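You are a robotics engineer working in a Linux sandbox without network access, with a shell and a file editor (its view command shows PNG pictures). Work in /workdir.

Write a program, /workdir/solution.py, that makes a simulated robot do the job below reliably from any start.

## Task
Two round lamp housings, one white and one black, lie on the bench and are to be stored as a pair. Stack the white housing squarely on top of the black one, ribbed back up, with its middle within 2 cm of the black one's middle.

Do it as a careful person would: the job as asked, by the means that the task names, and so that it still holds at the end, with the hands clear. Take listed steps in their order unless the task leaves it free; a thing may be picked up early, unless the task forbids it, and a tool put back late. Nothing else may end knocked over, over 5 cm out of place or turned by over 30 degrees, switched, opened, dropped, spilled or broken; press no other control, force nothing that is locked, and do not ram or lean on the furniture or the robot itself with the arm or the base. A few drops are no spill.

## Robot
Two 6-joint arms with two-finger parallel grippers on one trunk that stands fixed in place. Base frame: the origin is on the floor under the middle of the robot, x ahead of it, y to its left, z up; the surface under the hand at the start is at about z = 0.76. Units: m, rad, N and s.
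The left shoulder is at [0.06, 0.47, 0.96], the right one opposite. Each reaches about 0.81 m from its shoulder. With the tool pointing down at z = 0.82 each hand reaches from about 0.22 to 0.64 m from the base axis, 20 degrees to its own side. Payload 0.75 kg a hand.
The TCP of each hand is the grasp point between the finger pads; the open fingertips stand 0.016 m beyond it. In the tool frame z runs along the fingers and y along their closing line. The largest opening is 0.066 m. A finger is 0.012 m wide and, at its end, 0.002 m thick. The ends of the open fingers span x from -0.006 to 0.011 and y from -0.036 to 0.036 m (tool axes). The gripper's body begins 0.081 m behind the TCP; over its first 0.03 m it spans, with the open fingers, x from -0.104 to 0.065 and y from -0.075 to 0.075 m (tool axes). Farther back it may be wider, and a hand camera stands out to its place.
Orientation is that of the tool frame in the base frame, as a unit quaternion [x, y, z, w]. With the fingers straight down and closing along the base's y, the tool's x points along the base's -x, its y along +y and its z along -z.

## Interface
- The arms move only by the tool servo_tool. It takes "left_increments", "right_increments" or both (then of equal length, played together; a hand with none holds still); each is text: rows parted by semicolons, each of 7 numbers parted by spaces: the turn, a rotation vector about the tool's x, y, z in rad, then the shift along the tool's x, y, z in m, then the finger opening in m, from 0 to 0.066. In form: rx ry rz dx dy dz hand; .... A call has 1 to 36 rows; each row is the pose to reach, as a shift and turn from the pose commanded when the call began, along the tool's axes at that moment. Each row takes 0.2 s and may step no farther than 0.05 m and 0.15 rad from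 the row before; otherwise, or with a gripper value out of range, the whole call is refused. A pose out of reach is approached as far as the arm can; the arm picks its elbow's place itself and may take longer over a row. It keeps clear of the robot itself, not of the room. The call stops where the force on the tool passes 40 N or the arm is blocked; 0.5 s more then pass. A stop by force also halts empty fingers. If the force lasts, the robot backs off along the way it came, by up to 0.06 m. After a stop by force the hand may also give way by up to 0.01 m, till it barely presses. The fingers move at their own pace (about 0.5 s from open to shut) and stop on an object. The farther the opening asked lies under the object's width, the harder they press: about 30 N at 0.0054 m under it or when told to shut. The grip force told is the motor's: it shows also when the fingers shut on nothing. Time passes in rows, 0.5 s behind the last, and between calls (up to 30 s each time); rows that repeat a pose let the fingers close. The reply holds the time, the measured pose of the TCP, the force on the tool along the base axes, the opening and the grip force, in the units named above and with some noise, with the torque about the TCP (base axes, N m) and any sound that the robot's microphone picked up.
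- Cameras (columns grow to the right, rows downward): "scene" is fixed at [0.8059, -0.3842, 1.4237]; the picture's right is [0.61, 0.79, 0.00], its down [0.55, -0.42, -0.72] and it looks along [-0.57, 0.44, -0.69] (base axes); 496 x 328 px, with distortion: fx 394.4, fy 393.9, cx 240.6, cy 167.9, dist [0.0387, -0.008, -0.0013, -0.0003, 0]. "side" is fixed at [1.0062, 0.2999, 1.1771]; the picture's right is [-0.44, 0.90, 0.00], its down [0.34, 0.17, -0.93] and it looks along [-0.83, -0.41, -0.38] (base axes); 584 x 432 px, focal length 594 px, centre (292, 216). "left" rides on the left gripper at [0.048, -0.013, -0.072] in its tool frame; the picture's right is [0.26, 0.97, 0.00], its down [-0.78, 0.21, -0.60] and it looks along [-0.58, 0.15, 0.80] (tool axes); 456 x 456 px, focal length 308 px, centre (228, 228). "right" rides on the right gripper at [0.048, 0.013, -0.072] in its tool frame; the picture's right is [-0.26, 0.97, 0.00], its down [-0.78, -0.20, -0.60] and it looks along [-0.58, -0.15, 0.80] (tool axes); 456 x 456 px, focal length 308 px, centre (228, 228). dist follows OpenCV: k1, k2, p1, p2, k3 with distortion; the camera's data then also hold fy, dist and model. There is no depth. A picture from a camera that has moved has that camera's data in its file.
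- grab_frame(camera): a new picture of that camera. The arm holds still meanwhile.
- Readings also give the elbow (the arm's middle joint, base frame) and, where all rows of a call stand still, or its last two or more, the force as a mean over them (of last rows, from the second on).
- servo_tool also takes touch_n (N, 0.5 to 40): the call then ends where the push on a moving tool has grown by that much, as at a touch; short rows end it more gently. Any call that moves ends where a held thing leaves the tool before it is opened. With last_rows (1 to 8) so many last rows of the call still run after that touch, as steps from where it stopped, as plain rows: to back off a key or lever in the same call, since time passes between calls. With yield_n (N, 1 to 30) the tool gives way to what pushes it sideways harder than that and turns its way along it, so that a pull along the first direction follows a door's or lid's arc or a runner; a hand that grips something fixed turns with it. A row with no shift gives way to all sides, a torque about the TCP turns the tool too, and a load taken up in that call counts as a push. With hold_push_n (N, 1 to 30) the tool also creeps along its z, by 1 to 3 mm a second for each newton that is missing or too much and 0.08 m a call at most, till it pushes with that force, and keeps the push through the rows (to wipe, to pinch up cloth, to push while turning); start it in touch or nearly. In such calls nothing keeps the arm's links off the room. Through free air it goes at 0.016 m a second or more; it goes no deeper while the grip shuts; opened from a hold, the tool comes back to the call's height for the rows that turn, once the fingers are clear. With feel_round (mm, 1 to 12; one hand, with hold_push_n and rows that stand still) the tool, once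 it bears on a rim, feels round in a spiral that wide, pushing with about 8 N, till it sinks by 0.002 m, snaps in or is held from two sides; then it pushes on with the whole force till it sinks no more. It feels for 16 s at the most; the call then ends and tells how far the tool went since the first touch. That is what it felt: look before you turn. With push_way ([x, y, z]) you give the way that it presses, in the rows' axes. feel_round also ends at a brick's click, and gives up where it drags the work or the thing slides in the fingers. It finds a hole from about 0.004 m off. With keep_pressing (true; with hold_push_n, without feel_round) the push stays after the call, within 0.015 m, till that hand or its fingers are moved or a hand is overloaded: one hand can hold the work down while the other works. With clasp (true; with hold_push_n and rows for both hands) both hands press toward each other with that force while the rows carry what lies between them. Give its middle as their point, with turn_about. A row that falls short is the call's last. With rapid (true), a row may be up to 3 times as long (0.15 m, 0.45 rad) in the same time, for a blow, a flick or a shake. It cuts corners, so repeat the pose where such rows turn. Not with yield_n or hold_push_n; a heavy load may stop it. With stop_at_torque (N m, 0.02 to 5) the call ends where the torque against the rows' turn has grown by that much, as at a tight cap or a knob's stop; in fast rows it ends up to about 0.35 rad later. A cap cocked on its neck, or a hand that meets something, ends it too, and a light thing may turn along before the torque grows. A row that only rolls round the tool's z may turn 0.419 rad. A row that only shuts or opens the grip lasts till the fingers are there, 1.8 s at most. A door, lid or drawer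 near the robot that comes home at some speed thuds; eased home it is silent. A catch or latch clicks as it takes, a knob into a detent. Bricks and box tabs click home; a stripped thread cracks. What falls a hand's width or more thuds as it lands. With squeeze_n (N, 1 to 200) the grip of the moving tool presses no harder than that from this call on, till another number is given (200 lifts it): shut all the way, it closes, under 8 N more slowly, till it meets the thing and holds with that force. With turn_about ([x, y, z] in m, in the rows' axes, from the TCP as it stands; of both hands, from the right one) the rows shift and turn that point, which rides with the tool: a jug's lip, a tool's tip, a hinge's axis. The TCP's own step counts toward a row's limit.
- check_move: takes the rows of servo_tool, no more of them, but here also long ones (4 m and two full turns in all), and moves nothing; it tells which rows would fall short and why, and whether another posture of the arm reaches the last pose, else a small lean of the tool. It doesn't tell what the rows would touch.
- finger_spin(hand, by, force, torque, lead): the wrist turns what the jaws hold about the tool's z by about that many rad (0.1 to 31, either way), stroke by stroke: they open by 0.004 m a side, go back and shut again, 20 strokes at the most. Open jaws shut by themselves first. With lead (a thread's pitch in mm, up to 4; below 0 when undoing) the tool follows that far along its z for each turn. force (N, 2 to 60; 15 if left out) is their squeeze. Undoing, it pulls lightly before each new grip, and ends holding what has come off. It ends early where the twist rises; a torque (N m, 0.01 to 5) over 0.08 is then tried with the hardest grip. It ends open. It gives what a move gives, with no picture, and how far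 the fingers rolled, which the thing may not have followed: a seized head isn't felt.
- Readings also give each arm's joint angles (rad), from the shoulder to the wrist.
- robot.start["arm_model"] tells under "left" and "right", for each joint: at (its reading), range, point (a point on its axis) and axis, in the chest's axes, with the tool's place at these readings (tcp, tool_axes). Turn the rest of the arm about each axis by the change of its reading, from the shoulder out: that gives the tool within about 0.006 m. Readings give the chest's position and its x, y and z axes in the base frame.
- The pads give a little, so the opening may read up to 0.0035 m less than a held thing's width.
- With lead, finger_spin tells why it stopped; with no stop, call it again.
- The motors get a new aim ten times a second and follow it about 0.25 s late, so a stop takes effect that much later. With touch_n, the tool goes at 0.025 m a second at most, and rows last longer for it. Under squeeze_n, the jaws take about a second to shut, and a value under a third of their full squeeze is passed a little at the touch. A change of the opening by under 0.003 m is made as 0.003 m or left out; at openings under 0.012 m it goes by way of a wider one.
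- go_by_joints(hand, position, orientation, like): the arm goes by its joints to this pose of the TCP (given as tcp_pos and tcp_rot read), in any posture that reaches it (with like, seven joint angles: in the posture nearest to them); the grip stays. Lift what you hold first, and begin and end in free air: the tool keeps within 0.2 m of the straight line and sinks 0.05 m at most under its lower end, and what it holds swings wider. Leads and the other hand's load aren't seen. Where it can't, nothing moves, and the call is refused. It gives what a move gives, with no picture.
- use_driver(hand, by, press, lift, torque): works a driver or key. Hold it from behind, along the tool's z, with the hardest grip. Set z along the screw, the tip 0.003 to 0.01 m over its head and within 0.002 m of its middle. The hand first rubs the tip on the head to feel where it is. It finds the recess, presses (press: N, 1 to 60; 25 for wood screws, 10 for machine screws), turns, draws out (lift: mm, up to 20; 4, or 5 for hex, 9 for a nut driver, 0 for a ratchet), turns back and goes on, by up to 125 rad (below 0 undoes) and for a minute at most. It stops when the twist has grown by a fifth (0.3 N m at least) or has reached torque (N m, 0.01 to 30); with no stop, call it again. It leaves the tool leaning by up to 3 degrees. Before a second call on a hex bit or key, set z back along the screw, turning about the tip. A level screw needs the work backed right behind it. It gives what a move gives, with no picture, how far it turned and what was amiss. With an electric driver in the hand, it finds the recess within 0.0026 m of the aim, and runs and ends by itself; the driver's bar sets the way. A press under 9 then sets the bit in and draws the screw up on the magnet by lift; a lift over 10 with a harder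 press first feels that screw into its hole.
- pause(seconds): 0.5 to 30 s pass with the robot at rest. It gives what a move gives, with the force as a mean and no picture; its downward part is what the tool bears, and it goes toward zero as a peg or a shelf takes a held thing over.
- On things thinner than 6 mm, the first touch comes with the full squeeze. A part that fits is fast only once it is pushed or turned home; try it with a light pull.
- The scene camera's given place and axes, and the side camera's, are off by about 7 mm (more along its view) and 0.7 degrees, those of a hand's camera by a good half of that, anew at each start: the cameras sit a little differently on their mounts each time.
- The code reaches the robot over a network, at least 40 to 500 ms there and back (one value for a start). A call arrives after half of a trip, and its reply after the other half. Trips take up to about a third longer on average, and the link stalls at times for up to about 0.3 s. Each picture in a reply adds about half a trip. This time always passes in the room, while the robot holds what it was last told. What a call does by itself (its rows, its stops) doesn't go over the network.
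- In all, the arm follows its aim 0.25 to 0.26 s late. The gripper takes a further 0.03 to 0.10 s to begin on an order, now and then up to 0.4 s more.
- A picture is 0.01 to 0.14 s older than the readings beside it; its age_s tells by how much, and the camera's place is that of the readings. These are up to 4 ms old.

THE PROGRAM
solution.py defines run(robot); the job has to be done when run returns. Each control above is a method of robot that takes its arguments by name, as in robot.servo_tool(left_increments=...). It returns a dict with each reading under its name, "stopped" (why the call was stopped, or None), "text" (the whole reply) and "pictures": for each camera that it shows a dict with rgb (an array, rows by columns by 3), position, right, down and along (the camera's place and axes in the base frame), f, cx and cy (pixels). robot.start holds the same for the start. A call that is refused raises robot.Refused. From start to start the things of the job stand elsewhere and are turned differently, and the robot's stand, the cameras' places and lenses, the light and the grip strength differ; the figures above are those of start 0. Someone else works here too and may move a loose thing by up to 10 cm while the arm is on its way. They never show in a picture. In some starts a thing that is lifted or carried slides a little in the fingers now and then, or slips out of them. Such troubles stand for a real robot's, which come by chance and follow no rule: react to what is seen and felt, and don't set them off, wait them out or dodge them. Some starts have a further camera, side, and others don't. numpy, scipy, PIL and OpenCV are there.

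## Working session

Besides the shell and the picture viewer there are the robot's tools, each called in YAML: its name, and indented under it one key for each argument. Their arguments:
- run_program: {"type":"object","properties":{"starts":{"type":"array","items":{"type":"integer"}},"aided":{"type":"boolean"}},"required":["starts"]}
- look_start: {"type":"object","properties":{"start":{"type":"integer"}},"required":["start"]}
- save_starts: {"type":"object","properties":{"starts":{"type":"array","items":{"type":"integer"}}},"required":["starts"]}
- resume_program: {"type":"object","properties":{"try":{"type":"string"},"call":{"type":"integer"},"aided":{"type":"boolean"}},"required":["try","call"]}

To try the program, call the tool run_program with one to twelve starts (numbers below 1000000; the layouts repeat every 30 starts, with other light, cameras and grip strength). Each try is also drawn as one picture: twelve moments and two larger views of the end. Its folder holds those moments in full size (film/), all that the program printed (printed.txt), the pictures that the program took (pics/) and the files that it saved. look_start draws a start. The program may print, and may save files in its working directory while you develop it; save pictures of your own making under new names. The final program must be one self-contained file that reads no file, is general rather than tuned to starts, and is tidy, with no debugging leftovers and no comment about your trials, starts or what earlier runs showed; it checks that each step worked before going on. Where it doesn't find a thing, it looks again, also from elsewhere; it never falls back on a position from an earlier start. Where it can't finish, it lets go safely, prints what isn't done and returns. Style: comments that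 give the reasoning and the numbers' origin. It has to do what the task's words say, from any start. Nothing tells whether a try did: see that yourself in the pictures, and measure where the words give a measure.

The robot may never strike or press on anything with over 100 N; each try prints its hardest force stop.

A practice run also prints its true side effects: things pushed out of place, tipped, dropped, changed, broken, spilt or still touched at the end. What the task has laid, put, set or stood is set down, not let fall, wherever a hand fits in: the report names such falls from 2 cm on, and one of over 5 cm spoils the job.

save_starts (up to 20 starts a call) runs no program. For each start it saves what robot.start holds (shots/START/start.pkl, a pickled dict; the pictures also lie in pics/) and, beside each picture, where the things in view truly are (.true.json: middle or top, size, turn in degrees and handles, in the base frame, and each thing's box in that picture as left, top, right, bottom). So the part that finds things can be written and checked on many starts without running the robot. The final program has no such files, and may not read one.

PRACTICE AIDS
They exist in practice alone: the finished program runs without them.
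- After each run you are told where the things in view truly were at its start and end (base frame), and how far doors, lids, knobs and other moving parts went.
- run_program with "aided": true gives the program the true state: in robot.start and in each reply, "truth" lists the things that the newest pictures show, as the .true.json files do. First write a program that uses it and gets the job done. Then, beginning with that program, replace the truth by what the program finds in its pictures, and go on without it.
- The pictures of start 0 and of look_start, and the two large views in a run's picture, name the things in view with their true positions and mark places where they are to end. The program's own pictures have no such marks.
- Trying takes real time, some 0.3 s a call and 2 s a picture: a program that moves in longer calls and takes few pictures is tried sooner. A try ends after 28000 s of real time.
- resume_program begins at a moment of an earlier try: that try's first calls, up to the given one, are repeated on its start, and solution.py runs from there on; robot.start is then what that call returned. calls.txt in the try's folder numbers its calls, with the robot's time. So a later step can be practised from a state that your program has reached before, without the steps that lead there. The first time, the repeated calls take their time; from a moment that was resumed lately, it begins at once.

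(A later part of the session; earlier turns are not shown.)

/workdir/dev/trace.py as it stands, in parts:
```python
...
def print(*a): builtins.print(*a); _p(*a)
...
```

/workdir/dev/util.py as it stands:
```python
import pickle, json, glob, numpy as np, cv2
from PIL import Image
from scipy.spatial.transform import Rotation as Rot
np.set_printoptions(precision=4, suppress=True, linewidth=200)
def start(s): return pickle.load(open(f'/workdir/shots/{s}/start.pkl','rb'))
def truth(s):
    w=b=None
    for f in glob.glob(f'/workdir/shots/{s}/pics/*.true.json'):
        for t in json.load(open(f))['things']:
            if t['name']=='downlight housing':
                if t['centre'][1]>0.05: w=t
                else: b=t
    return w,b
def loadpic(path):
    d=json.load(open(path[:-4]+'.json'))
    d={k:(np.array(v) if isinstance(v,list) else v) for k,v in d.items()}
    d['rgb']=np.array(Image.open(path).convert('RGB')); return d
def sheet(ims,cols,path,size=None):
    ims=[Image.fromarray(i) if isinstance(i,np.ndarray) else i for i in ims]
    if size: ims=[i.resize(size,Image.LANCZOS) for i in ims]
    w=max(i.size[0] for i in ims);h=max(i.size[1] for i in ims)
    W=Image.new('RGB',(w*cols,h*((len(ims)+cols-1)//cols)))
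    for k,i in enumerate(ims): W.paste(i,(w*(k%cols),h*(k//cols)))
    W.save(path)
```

```bash
cd /workdir/dev && ls ../runs/015_start1/pics/*.png | xargs -n1 basename | tr '\n' ' '; grep -E "fit left" ../runs/015_start1/trace.txt | head -12 | cut -c1-120; python3 -c "
from util import *
import glob
P=sorted(glob.glob('../runs/015_start1/pics/*_left.png'))
Q=sorted(glob.glob('../runs/015_start1/pics/*_right.png'))
sheet([Image.open(p) for p in [P[3],P[4],P[6],P[11],P[-2],Q[-2]]],3,'tmp.png')
print(P[3],P[4],P[6],P[11],P[-2],Q[-2])
"
```

```text
000_left.png 000_right.png 000_scene.png 000_side.png 001_left.png 002_right.png 003_scene.png 004_side.png 008_left.png 010_left.png 025_left.png 030_left.png 032_left.png 036_left.png 043_left.png 046_left.png 049_left.png 054_left.png 056_left.png 060_left.png 061_right.png 063_left.png 075_left.png 076_right.png 082_left.png 083_right.png 088_left.png 089_right.png 090_scene.png 091_side.png   fit left#1 white [0.5037 0.1516 0.7568] lean [-2.9  3.4] yaw -0 126/136
  fit left#1 black None from [0.81 0.06 0.76] lean [-0.  0.] yaw 0
  fit left#7 white [0.5173 0.1682 0.7644] lean [-1.8  1.5] yaw 138 85/98
  fit left#9 white [0.5187 0.1709 0.7653] lean [-2.   1.4] yaw 139 54/74
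  fit left#20 white [0.5205 0.1718 0.8098] lean [-1.   1.3] yaw 140 21/24
  fit left#24 white [0.4995 0.1404 0.8147] lean [-1.2  2.6] yaw 140 20/24
  fit left#26 white [0.4806 0.1119 0.8371] lean [-9.9 -6.8] yaw 140 20/26
  fit left#29 white [0.4618 0.079  0.8025] lean [4.9 7. ] yaw 140 19/23
  fit left#34 white [0.4439 0.047  0.8131] lean [-1.9  2.4] yaw 140 22/26
  fit left#37 white [0.424  0.016  0.8155] lean [-2.3  1.8] yaw 140 21/24
  fit left#39 white [ 0.4094 -0.0173  0.8143] lean [-0.9  2.1] yaw 140 20/24
  fit left#43 white [ 0.3877 -0.0498  0.8155] lean [-2.2  1.1] yaw 140 21/24
../runs/015_start1/pics/010_left.png ../runs/015_start1/pics/025_left.png ../runs/015_start1/pics/032_left.png ../runs/015_start1/pics/054_left.png ../runs/015_start1/pics/082_left.png ../runs/015_start1/pics/083_right.png
```

View /workdir/dev/tmp.png

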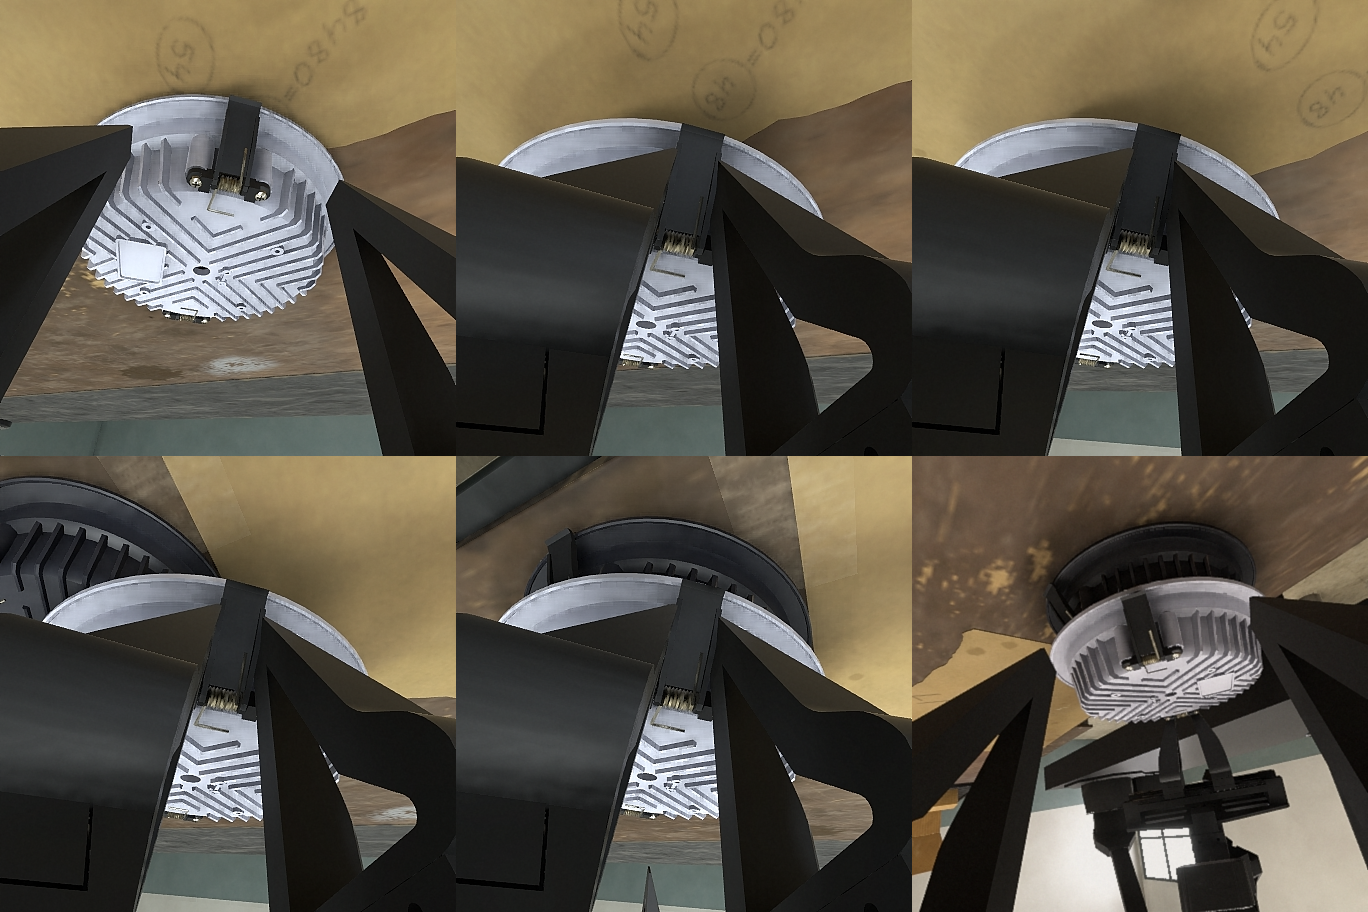

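```bash
cd /workdir && wc -l src/*.py && cat src/a_head.py && cat src/b_vision.py
```

```text
  127 src/a_head.py
  317 src/b_vision.py
  172 src/c_robot.py
  395 src/d_job.py
 1011 total
"""Stack the white lamp housing squarely on the black one, ribbed back up.

A housing is 172 mm across and the jaws open to 66 mm, so the only holds that it offers are its
two spring clips, which stand opposite each other. One pinched clip is enough to bring it, low over
the bench, to where both arms reach it. For the lift onto the black one each hand pinches a clip,
so that it cannot swing.

The arms' readings are off by millimetres and degrees, so each hand is steered by its own camera,
which shares those errors; the fixed cameras only tell where to begin. Whatever goes amiss, the
answer is the same: set the housing down, let go, look afresh and plan from what is seen.

Poses are 4 x 4 frames in the base frame. A housing's frame has its origin in the middle of its
foot, z through its ribbed back and x toward a clip. Units: m, rad.
"""
import cv2
import numpy as np
from scipy.optimize import least_squares
from scipy.spatial.transform import Rotation

HANDS = ("left", "right")
UP = np.array([0.0, 0.0, 1.0])
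BENCH_Z = 0.76  # given; heights that matter are taken from where the housing lay

# The housing's shape as circles (radius, height), measured in close pictures of it.
FLANGE_LOW, FLANGE_TOP = (0.086, 0.002), (0.086, 0.0027)
STEP = (0.073, 0.012)
DRUM_TOP = (0.067, 0.035)
BACK_Z = 0.037  # the ribbed back with its middle hole
STACK_Z = 0.0403  # the foot of one housing that stands on another's hinges

# The outline of a finger as its hand's camera sees it (tool frame, y outward from the pad),
# measured in the pictures: the near edge up to the tip, across the tip, back along the far edge.
FINGER = np.array([[0.0169, 0.0205, -0.025], [0.0087, 0.0022, 0.016], [0.0087, -0.0002, 0.016],
                   [-0.001, -0.0002, 0.016], [-0.0208, 0.0052, -0.04]])
FINGERTIP = np.array([0.004, 0.0, 0.016])  # the middle of that tip
OPEN, SHUT = 0.066, 0.0


class Trouble(Exception):
    """A step did not work out, or the bench is not as it was when the step was planned."""


# ---------------------------------------------------------------------------------- geometry

def frame(origin=(0, 0, 0), turn=(0, 0, 0)):
    """The frame, or array of frames, at these origins, turned by these rotation vectors."""
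    origin, turn = np.broadcast_arrays(np.array(origin, float), np.array(turn, float))
    pose = np.zeros(origin.shape[:-1] + (4, 4))
    axes = Rotation.from_rotvec(turn.reshape(-1, 3).copy()).as_matrix()
    pose[..., :3, :3] = axes.reshape(origin.shape + (3,))
    pose[..., :3, 3] = origin
    pose[..., 3, 3] = 1
    return pose


def spin(angle):
    return frame(turn=np.multiply.outer(angle, UP))


def level(xy, height=0.0, yaw=0.0):
    """The frame of a housing held level, with its foot so high over the bench."""
    xy = np.asarray(xy, float)
    z = np.full(xy.shape[:-1] + (1,), BENCH_Z + height)
    return frame(np.concatenate([xy, z], -1)) @ spin(yaw)


def placed(pose, points):
    return np.asarray(points) @ np.swapaxes(pose[..., :3, :3], -1, -2) + pose[..., None, :3, 3]


def xy_of(pose):
    return pose[..., :2, 3]


def yaw_of(pose):
    return np.arctan2(pose[..., 1, 0], pose[..., 0, 0])


def lean_of(pose):
    return np.arccos(min(pose[2, 2], 1))


def length(vectors):
    return np.linalg.norm(vectors, axis=-1)


def wrap(angle, period=2 * np.pi):
    return (angle + period / 2) % period - period / 2


def increment(start, end):
    """The turn and the shift from one frame to another, along the first one's axes."""
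    change = np.linalg.inv(start) @ end
    return np.r_[Rotation.from_matrix(change[:3, :3]).as_rotvec(), change[:3, 3]]


def between(start, end, share):
    turn, shift = np.split(share * increment(start, end), 2)
    return start @ frame(shift, turn)


def circle(radius, height, count):
    angles = np.arange(count) * 2 * np.pi / count
    return np.c_[radius * np.cos(angles), radius * np.sin(angles), np.full(count, height)]


def grid(middle, reach, pitch):
    """Points in the plane, up to `reach` (one number, or one for x and y each) from the middle."""
    xs, ys = (np.arange(-r, r + pitch / 2, pitch) for r in np.broadcast_to(reach, 2))
    return np.stack(np.meshgrid(xs, ys), -1).reshape(-1, 2) + middle


def resting(xy, black_xy, yaw=0.0):
    """How the white housing lies when let go at xy: on the black one, aslant on it, or beside."""
    away = np.asarray(xy) - black_xy
    apart = np.maximum(length(away), 1e-6)
    on_top = apart < DRUM_TOP[0]
    # Aslant, its outer rim is on the bench and its underside on the edge of the black one's back.
    overlap = FLANGE_TOP[0] - DRUM_TOP[0]
    aslant = ~on_top & (apart < FLANGE_TOP[0] + DRUM_TOP[0])
    slope = np.where(aslant, np.arctan2(STACK_Z, apart + overlap), 0.0)
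    height = np.where(on_top, STACK_Z, FLANGE_TOP[0] * np.sin(slope))
    hinge = np.stack([-away[..., 1], away[..., 0], 0 * apart], -1) / apart[..., None]
    origin = np.concatenate([xy, BENCH_Z + height[..., None]], -1)
    return frame(origin, hinge * slope[..., None]) @ spin(yaw)


# ------------------------------------------------------------------------------------ vision
# Both housings are colourless, the bench and the card on it are brown. So things are told apart by
# their tint, log(red / blue), which no lamp's brightness changes: within 0.1 of zero on a housing,
# 0.28 and more on the bench. The white one is 1.4 times as bright as the bench and more, the black
# one at most about as bright.

# A fitted height or lean may stray this far from its guess at the price of one pixel's misfit.
SLACK = np.array([0.03, 0.1, 0.1])


def ramp(values, low, high):
    return np.clip((values - low) / (high - low), 0, 1)


def sample(image, pixels):
    """The image between its pixels; 0 outside of it."""
    if pixels.size == 0:
        return np.zeros(pixels.shape[:-1])
    table = np.asarray(pixels, np.float32).reshape(-1, pixels.shape[-2], 2)
    return cv2.remap(image, table, None, cv2.INTER_LINEAR).reshape(pixels.shape[:-1])


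class View:
    """A picture with its camera, and a mask of the pixels that nothing known stands in front of."""

    def __init__(self, picture):
        self.origin = np.array(picture["position"], float)
        axes = np.array([picture[name] for name in ("right", "down", "along")], float)
        self.axes = Rotation.from_matrix(axes).as_matrix()
        self.focal = np.array([picture["f"], picture.get("fy") or picture["f"]], float)
        self.centre = np.array([picture["cx"], picture["cy"]], float) - 0.5
        self.distortion = np.zeros(5) if picture.get("dist") is None else picture["dist"]
        # The blur takes the grain out; the 4 keeps the tint of nearly black pixels steady.
        rgb = cv2.GaussianBlur(picture["rgb"].astype(np.float32), (0, 0), 0.7) + 4
        self.red, self.green, self.blue = cv2.split(rgb)
        red, self.light, blue = cv2.split(cv2.GaussianBlur(rgb, (0, 0), 1.0))
        self.tint = np.log(red / blue)
        brown = self.light[self.tint > 0.28]
        self.bench_light = np.median(brown) if brown.size else np.median(self.light)
        self.clear = np.ones(self.light.shape, np.float32)

    def frame(self):
        return frame(self.origin, Rotation.from_matrix(self.axes.T).as_rotvec())

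    def project(self, points):
        local = (np.asarray(points) - self.origin) @ self.axes.T
        x, y = (np.clip(local[..., i] / np.maximum(local[..., 2], 1e-3), -9, 9) for i in (0, 1))
        k1, k2, p1, p2, k3 = self.distortion
        r2 = np.minimum(x * x + y * y, 1.5)  # far outside the picture the polynomial folds back
        radial = 1 + r2 * (k1 + r2 * (k2 + r2 * k3))
        bent = [x * radial + 2 * p1 * x * y + p2 * (r2 + 2 * x * x),
                y * radial + p1 * (r2 + 2 * y * y) + 2 * p2 * x * y]
        return np.stack(bent, -1) * self.focal + self.centre

    def scale(self, pose):
        """Pixels to the metre at that pose."""
        return self.focal[0] / length(pose[:3, 3] - self.origin)

    def shows(self, pixels):
        return sample(self.clear, pixels) > 0.99

    def hide(self, pixels, margin=4):
        """Mask the convex patch that these pixels span."""
        hull = cv2.convexHull(np.round(pixels).astype(np.int32))
        cv2.fillConvexPoly(self.clear, hull, 0)
        cv2.polylines(self.clear, [hull], True, 0, 2 * margin)

    def hide_housing(self, pose):
        body = np.vstack([circle(*FLANGE_LOW, 48), circle(DRUM_TOP[0], STACK_Z, 48)])
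        self.hide(self.project(placed(pose, body)), max(2, round(0.002 * self.scale(pose))))

    def hide_ball(self, middle, radius):
        if (middle - self.origin) @ self.axes[2] > radius:
            self.hide(self.project(middle + circle(radius, 0, 12) @ self.axes))

    def hide_arm(self, tool, elbow):
        """Mask a dark arm, lest it pass for the black housing: fingers, body, then the links."""
        fingers, body, wrist = placed(tool, [[0, 0, -0.03], [-0.02, 0, -0.11], [0, 0, -0.2]])
        self.hide_ball(fingers, 0.045)
        self.hide_ball(body, 0.08)
        for middle in np.vstack([np.linspace(body, wrist, 4), np.linspace(wrist, elbow, 9)]):
            self.hide_ball(middle, 0.045)

    def hide_own_fingers(self, tool, opening):
        for finger in finger_outlines(opening):
            pixels = self.project(placed(tool, finger))
            # Both edges run on straight to the picture's border.
            pixels[[0, 4]] += 4 * (pixels[[0, 4]] - pixels[[1, 3]])
            self.hide(pixels)
        if opening < 0.05:
            # Closing jaws bring their knuckles into view; they fill all below this edge.
            knuckles = [[x, y, z] for x, z in ((0.019, -0.03), (-0.03, -0.07)) for y in (-0.1, 0.1)]
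            self.hide(self.project(placed(tool, knuckles)))


def finger_outlines(opening):
    return [(FINGER + [0, opening / 2, 0]) * [1, side, 1] for side in (-1, 1)]


def mount_error(view, tool, opening):
    """Where a hand's camera truly sits, from where its own open fingers appear.

    Gives the shift from its stated place (tool axes) and the share of the outline that agrees.
    """
    points, outward = [], []
    for side, finger in zip((1, -1), finger_outlines(opening)):
        for corner, count in ((0, 14), (2, 5), (3, 20)):
            edge = placed(tool, np.linspace(finger[corner], finger[corner + 1], count + 2)[1:-1])
            du, dv = np.diff(view.project(edge[[0, -1]]), axis=0)[0]
            points.append(edge)
            outward.append(np.tile(side * np.array([dv, -du]) / np.hypot(du, dv), (count, 1)))
    points, outward = np.vstack(points), np.vstack(outward)

    # First try all shifts up to four times the stated error: dark finger inside, brighter outside.
    shifts = np.vstack([np.c_[across, np.full(len(across), depth)]
                        for across in [grid(0, 0.013, 0.001)]
                        for depth in np.linspace(-0.015, 0.015, 11)]) @ view.axes
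    pixels = view.project(points - shifts[:, None])
    inside, outside = (sample(view.red, pixels + step * outward) for step in (-4, 4))
    agreement = ramp(outside - inside, 15, 45) * (inside > 0) * (inside < 85)
    shift = shifts[np.argmax(agreement.mean(1))]

    for reach in (8, 4):
        steps = np.arange(-reach - 1, reach + 1.1, 0.5)
        pixels = view.project(points - shift)
        profile = sample(view.red, pixels[:, None] + steps[:, None] * outward[:, None])
        rise = profile[:, 4:] - profile[:, :-4]
        found = pixels + steps[2:-2][rise.argmax(1)][:, None] * outward
        sharp = (rise.max(1) > 15) & (profile.min(1) > 0)
        if sharp.sum() < 20:
            return np.zeros(3), 0.0
        result = least_squares(
            lambda trial: np.sum((view.project(points - trial) - found) * outward, 1)[sharp],
            shift, loss="cauchy", x_scale=1e-3)
        shift = result.x
    return tool[:3, :3].T @ shift, np.sum(np.abs(result.fun) < 1.5) / len(points)


def likeliest(view, colour, poses):
    """Of these poses, the one with the housing's colour inside and none of it all round."""
    inner = view.project(placed(poses, np.vstack(
        [circle(0.03, BACK_Z, 8), circle(0.058, BACK_Z, 16), circle(0.078, FLANGE_TOP[1], 24)])))
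    # All round means 14 mm beyond the flange, or beyond the drum where that hides the flange.
    middle = view.project(placed(poses, [[0, 0, 0.015]]))
    low, high = (view.project(placed(poses, circle(*ring, 24))) for ring in ((0.1, 0), (0.08, BACK_Z)))
    outer = np.where((length(high - middle) > length(low - middle))[..., None], high, low)

    grey = ramp(view.tint, 0.24, 0.14)
    bright = ramp(view.light / view.bench_light, 1.15, 1.4).astype(np.float32)
    own = grey * (bright if colour == "white" else 1 - bright)
    around = 1 - grey
    if colour == "white":
        around = np.maximum(around, 0.7 * (1 - bright))  # it may lie on the black one
    score = 1.0
    for image, pixels in ((own, inner), (around, outer)):
        shown = view.shows(pixels)
        score *= (sample(image, pixels) * shown).sum(1) / (shown.sum(1) + 4)  # few points, low score
    return poses[np.argmax(score)], score.max()


def outline(view, pose):
    """Points of the housing that lie on its outline in the picture, their normals and weights."""
    rings = [circle(*ring, 90) for ring in (FLANGE_LOW, FLANGE_TOP, DRUM_TOP, STEP)]
    pixels = [view.project(placed(pose, ring)) for ring in rings]
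    hulls = [cv2.convexHull(np.vstack(part).astype(np.float32)) for part in (pixels[:2], pixels[2:])]
    rows = []
    # The drum's top is a row of fins: a ragged edge, which counts for less.
    for ring, curve, weight in zip(rings, pixels, (1.0, 1.0, 0.4)):
        du, dv = (np.roll(curve, -1, 0) - np.roll(curve, 1, 0)).T
        normals = np.c_[dv, -du] / (np.hypot(du, dv)[:, None] + 1e-9)
        normals *= np.sign(np.sum(normals * (curve - curve.mean(0))))
        for point, normal, beyond in zip(ring, normals, (curve + 0.2 * normals).tolist()):
            if all(cv2.pointPolygonTest(hull, tuple(beyond), False) < 0 for hull in hulls):
                rows.append([*point, *normal, weight])
    rows = np.reshape(rows, (-1, 6))
    return rows[:, :3], rows[:, 3:5], rows[:, 5]


def edges(view, colour, pixels, normals, reach):
    """Along each normal, the step from housing to background: its pixel, and whether there is one."""
    steps = np.arange(-reach - 3, reach + 3.1, 0.5)
    lines = pixels[:, None] + steps[:, None] * normals[:, None]
    tint, light, shown = sample(view.tint, lines), sample(view.light, lines), view.shows(lines)
    inside, outside = np.s_[:, :-12], np.s_[:, 12:]  # 3 pixels to either side of each step
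    border = (tint[outside] > np.maximum(tint[inside] + 0.1, 0.17))
    if colour == "white":
        profile = -sample(view.blue, lines)
        border |= light[outside] < np.minimum(0.55 * light[inside], view.bench_light)
        border &= light[inside] > 0.8 * view.bench_light
    else:
        profile = sample(view.red - view.blue, lines)
    border &= (tint[inside] < 0.2) & shown[inside] & shown[outside]
    steps = steps[6:-6]
    rise = np.where(border, profile[:, 8:-4] - profile[:, 4:-8], 0) * (1 - 0.3 * (steps / reach) ** 2)
    best = rise.argmax(1)
    found = (rise.max(1) > 4) & (np.abs(steps[best]) < reach)
    return pixels + steps[best][:, None] * normals, found


def middle_hole(view, pose):
    """The pixel of the dark hole in the middle of the back, or None if that isn't plain to see."""
    scale = view.scale(pose)
    reach = max(3, int(0.012 * scale))
    patch = np.round(view.project(placed(pose, [[0, 0, BACK_Z]]))) + grid(0, reach, 1)
    shown = view.shows(patch)
    if shown.mean() < 0.9:
        return None
    # Blurred to the hole's size, so that the thin shadows between the ribs fade.
    light = sample(cv2.GaussianBlur(view.green, (0, 0), max(0.7, 0.0022 * scale)), patch)
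    patch, light = patch[shown], light[shown]
    darkest, usual = light.argmin(), np.median(light)
    if light[darkest] > 0.72 * usual or np.abs(patch[darkest] - patch.mean(0)).max() > reach - 1:
        return None
    weights = np.maximum((usual + light[darkest]) / 2 - light, 0)
    weights *= length(patch - patch[darkest]) <= 0.006 * scale + 1
    return weights @ patch / weights.sum()


class Match:
    """What a picture shows within `reach` of the outline of a housing that lies about at `pose`."""

    def __init__(self, view, colour, pose, reach):
        self.view, self.pose = view, pose
        points, normals, weights = outline(view, pose)
        pixels = view.project(placed(pose, points))
        targets, found = edges(view, colour, pixels, normals, max(3, round(reach * view.scale(pose))))
        self.points, self.targets = points[found], targets[found]
        self.normals = normals[found] * weights[found, None]
        self.shown = view.shows(pixels).sum()
        self.hole = middle_hole(view, pose) if reach < 0.01 else None

    def misfit(self, pose):
        """By how many pixels a housing at that pose misses each edge point, and the hole."""
        parts = [np.sum((self.view.project(placed(pose, self.points)) - self.targets) * self.normals, 1)]
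        if self.hole is not None:
            # The hole tells height from distance, so it counts as much as six edge points.
            parts += 6 * [self.view.project(placed(pose, [[0, 0, BACK_Z]]))[0] - self.hole]
        return np.concatenate(parts)

    def confirmed(self):
        """The number of edge points within a pixel, or 0.6 mm, of the outline."""
        near = max(1, 0.0006 * self.view.scale(self.pose))
        return np.sum(np.abs(self.misfit(self.pose)[:len(self.points)]) < near)


def nudged(pose, change):
    """The pose shifted by change[:3] and leant about the base's x and y by change[3:]."""
    return frame(pose[:3, 3] + change[:3], [*change[3:], 0]) @ frame(-pose[:3, 3]) @ pose


def best_changes(residuals, start, outlier):
    """Changes for `nudged` that make the residuals least; those over `outlier` count for little."""
    scale = np.resize([0.01, 0.01, 0.01, 0.1, 0.1], len(start))
    return least_squares(residuals, start, loss="cauchy", f_scale=outlier, x_scale=scale).x


def fit(view, colour, guess):
    """Shift and lean the guess till its outline lies on the picture's edges: a Match, or None."""
    change = np.zeros(5)
    for reach in (0.02, 0.012, 0.006, 0.004, 0.003):  # from a rough guess to the nearest edges
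        match = Match(view, colour, nudged(guess, change), reach)
        if len(match.points) < 12:
            return None
        change = best_changes(lambda trial: np.r_[match.misfit(nudged(guess, trial)), trial[2:] / SLACK],
                              change, max(0.6, reach * view.scale(guess) / 8))
    match.pose = nudged(guess, change)
    return match if match.confirmed() >= max(16, 0.5 * match.shown) else None


def find(view, colour, poses):
    """Look for a housing at all these poses: a Match, or None."""
    pose, score = likeliest(view, colour, poses)
    return fit(view, colour, pose) if score > 0.2 else None


def white_from_black(pairs):
    """The white housing's frame in the black one's, from (white, black) Matches of some pictures.

    The black one lies flat, so it tells each camera's true place and lean, whatever the readings
    say. Two hands' cameras that face each other give this frame to 0.5 mm and 0.7 degrees.
    """
    white, black = pairs[0]
    guess = np.linalg.inv(black.pose) @ white.pose @ spin(-yaw_of(white.pose))

    def residuals(changes):
        shared, *own = changes.reshape(-1, 5)
        parts = []
        for (white, black), change in zip(pairs, own):
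            below = nudged(black.pose, change)
            above = below @ nudged(guess, shared) @ spin(yaw_of(white.pose))
            parts += [black.misfit(below), white.misfit(above), change[2:] / SLACK]
        return np.concatenate(parts)

    changes = np.zeros(5 + 5 * len(pairs))
    for outlier in (4, 0.6):
        changes = best_changes(residuals, changes, outlier)
    return nudged(guess, changes[:5])


def toward_clip(view, pose):
    """The white housing's pose, turned by the least that points its x at a clip; or None."""
    # The dark parts: the hinge on the back's edge, and the blade sloping down to the flange.
    hinge = [(0.067, across, 0.036) for across in (-0.014, -0.008, 0.008, 0.014)]
    blade = [(radius, across, height) for across in (-0.005, 0, 0.005)
             for radius, height in ((0.072, 0.032), (0.077, 0.0255), (0.082, 0.019))]
    clips = np.vstack([hinge + blade, np.multiply(hinge + blade, [-1, -1, 1])])
    turned = pose @ spin(np.radians(np.arange(-90, 90)))
    pixels = view.project(placed(turned, clips))
    back = view.project(placed(pose, circle(0.04, BACK_Z, 24)))
    if not view.shows(back).any():
        return None
    white = np.median(sample(view.light, back)[view.shows(back)])
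    dark = (ramp(sample(view.light, pixels) / white, 0.45, 0.25) * view.shows(pixels)).mean(1)
    dark = np.mean([np.roll(dark, degrees) for degrees in range(-3, 4)], 0)
    return turned[dark.argmax()] if dark.max() > 0.12 else None
```

```bash
cd /workdir && cat src/c_robot.py
```

```text
# --------------------------------------------------------------------------------- the robot

class Arm:
    """One arm: its reach, and the friction in its shoulder."""

    def __init__(self, start, hand):
        model = start["arm_model"][hand]
        joints = np.array([model["point"][i] for i in (1, 3, 5)] + [model["tcp"]])
        self.shoulder = joints[0] + start["chest position"]
        self.upper, self.fore, self.to_tcp = length(np.diff(joints, axis=0))
        self.jaws = OPEN
        # The shoulder sticks till its aim leads it by an angle: this one down, that one up. The
        # two lie 0.03 to 0.05 rad apart, which is 2 to 3 cm at the hand. They are learnt in moving.
        self.leads = np.zeros(2)
        self.aim = None  # the shoulder's, where known

    def wrist(self, tools):
        """From the shoulder to the wrist, for these tool frames."""
        return tools[..., :3, 3] - self.to_tcp * tools[..., :3, 2] - self.shoulder

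    def slope(self, tools, link, other):
        """The slope of the line to the wrist, and a link's angle to it by the law of cosines."""
        wrist = self.wrist(tools)
        stretch = length(wrist)
        cosine = (stretch ** 2 + link ** 2 - other ** 2) / (2 * stretch * link)
        return np.arcsin(wrist[..., 2] / stretch), np.arccos(np.clip(cosine, -1, 1))

    def ease(self, tools):
        """1 where the arm reaches a tool frame freely, falling to 0 where it just stalls."""
        wrist = self.wrist(tools)
        forearm = np.subtract(*self.slope(tools, self.fore, self.upper))
        along = np.sum(wrist[..., :2] * tools[..., :2, 2], -1) / length(wrist[..., :2])
        bend = np.arccos(np.clip(np.cos(forearm) * along + np.sin(forearm) * tools[..., 2, 2], -1, 1))
        # An arm stalls within 6 mm of its full stretch and within 10 degrees of a straight wrist,
        # and the wrist's range ends at 1.83 rad.
        spare = self.upper + self.fore - 0.006 - length(wrist)
        return np.minimum(np.min([spare / 0.04, (bend - 0.175) / 0.25, (1.8 - bend) / 0.2], axis=0), 1)

    def shoulder_angle(self, tool):
        return np.add(*self.slope(tool, self.upper, self.fore))

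    def raised(self, tool, angle):
        """That tool frame with the shoulder alone turned up by the angle."""
        axis = np.cross(self.wrist(tool), UP)
        return frame(self.shoulder, axis / length(axis) * angle) @ frame(-self.shoulder) @ tool

    def aims(self, path):
        """The frames to ask for so that the hand follows a path that begins where it is."""
        angle = self.shoulder_angle(path[0])
        rest = self.leads.mean()
        lead_now = rest if self.aim is None else self.aim - angle
        self.goal = self.shoulder_angle(path[-1])
        self.way = self.goal - angle
        lead = np.interp(self.way, [-0.001, 0.001], self.leads)
        # At the end the lead is taken back, or the shoulder would creep on by 0.6 mm a second.
        self.aim = self.goal + rest
        return [self.raised(tool, lead - lead_now) for tool in path] + [self.raised(path[-1], rest - lead_now)]

    def learn(self, tool):
        """What the shoulder has fallen short by in the last move is added to its lead that way."""
        if abs(self.way) > 0.001:
            up = int(self.way > 0)
            self.leads[up] += self.goal - self.shoulder_angle(tool)
            band = np.clip(self.leads[1] - self.leads[0], 0, 0.06)  # more than that is no friction
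            self.leads[up] = self.leads[1 - up] + (band if up else -band)


class Arms(dict):
    """Both arms by name. Moves the hands to frames in the base frame."""

    def __init__(self, robot):
        super().__init__({hand: Arm(robot.start, hand) for hand in HANDS})
        self.robot = robot
        self.state = robot.start

    def tool(self, hand):
        turn = Rotation.from_quat(self.state[f"{hand}_tcp_rot"]).as_rotvec()
        return frame(self.state[f"{hand}_tcp_pos"], turn)

    def opening(self, hand):
        return self.state[f"{hand}_width"]

    def miss(self, hand, goal):
        """How far the hand is from that frame; a turn counts as at 10 cm from its axis."""
        turn, shift = np.split(increment(self.tool(hand), goal), 2)
        return max(length(shift), 0.1 * length(turn))

    def move(self, goals, step):
        """Move these hands together in straight lines toward their goals, by at most `step` a row.

        The rows are reckoned from where a hand is, not from where it was told to be, so what held
        it back in the last move is made up for in this one. Only half of the last 3 mm is asked
        for: else the sticking joints hunt round the goal by a millimetre or two.
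        """
        changes = np.array([increment(self.tool(hand), goal) for hand, goal in goals.items()])
        turn = min(4 * step, 0.12)  # turns slow down along with the shifts
        count = max(length(changes[:, :3]).max() / turn, length(changes[:, 3:]).max() / step)
        count = int(np.clip(np.ceil(count), 1, 32))
        # The first row takes up the friction, and the last ones wait for the arm to come to rest.
        shares = np.minimum(np.arange(count + 3) / count, 1)
        rows = {}
        for hand, goal in goals.items():
            tool = self.tool(hand)
            asked = max(0.5, 1 - 0.0015 / max(self.miss(hand, goal), 1e-6))
            path = [between(tool, goal, asked * share) for share in shares]
            rows[hand] = [increment(tool, aim) for aim in self[hand].aims(path)]
        self.play(rows)
        for hand in goals:
            self[hand].learn(self.tool(hand))

    def settle(self, goals, step, within, tries):
        """Move till every hand is that near its goal; gives the largest miss."""
        for _ in range(tries):
            self.move(goals, step)
            miss = max(self.miss(hand, goal) for hand, goal in goals.items())
            if miss < within:
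                break
        return miss

    def set_jaws(self, hand, opening):
        self[hand].jaws = opening
        # Four rows at rest cover the gripper's delay of up to 0.5 s and its stroke of 0.5 s.
        self.play({hand: np.zeros((4, 6))})

    def pause(self, seconds):
        self.state = {**self.state, **self.robot.pause(seconds=seconds)}

    def play(self, rows):
        increments = {
            f"{hand}_increments": "; ".join(
                " ".join(f"{value:.5f}" for value in [*row, self[hand].jaws]) for row in rows[hand])
            for hand in rows}
        try:
            self.state = self.robot.servo_tool(**increments)
            amiss = self.state["stopped"]
        except self.robot.Refused as refusal:
            amiss = refusal
        if amiss:
            for hand in rows:
                self[hand].aim = None
            raise Trouble(f"a move did not run to its end: {amiss}")


class Eyes:
    """Takes pictures and makes Views of them, with the robot's own parts masked."""

    def __init__(self, robot, arms):
        self.robot, self.arms = robot, arms
        pictures = robot.start["pictures"]
        self.fixed = [camera for camera in pictures if camera not in HANDS]
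        self.tool_from_camera = {
            hand: np.linalg.inv(View(pictures[hand]).frame()) @ arms.tool(hand) for hand in HANDS}
        self.mounts = dict.fromkeys(HANDS, (np.zeros(3), 0.0))

    def view(self, camera):
        reply = self.robot.grab_frame(camera=camera)
        self.arms.state = {**self.arms.state, **reply}  # the joints creep while they stand
        view = View(reply["pictures"][camera])
        if camera in HANDS:
            tool, opening = view.frame() @ self.tool_from_camera[camera], self.arms.opening(camera)
            # The dark fingers don't show against every background: go on till they did.
            if self.mounts[camera][1] < 0.8 and opening > 0.06:
                found = mount_error(view, tool, opening)
                self.mounts[camera] = max(self.mounts[camera], found, key=lambda mount: mount[1])
            view.origin += tool[:3, :3] @ self.mounts[camera][0]
            view.hide_own_fingers(tool, opening)
        for hand in HANDS:
            if hand != camera:
                view.hide_arm(self.arms.tool(hand), self.arms.state[f"{hand}_elbow"])
        return view
```

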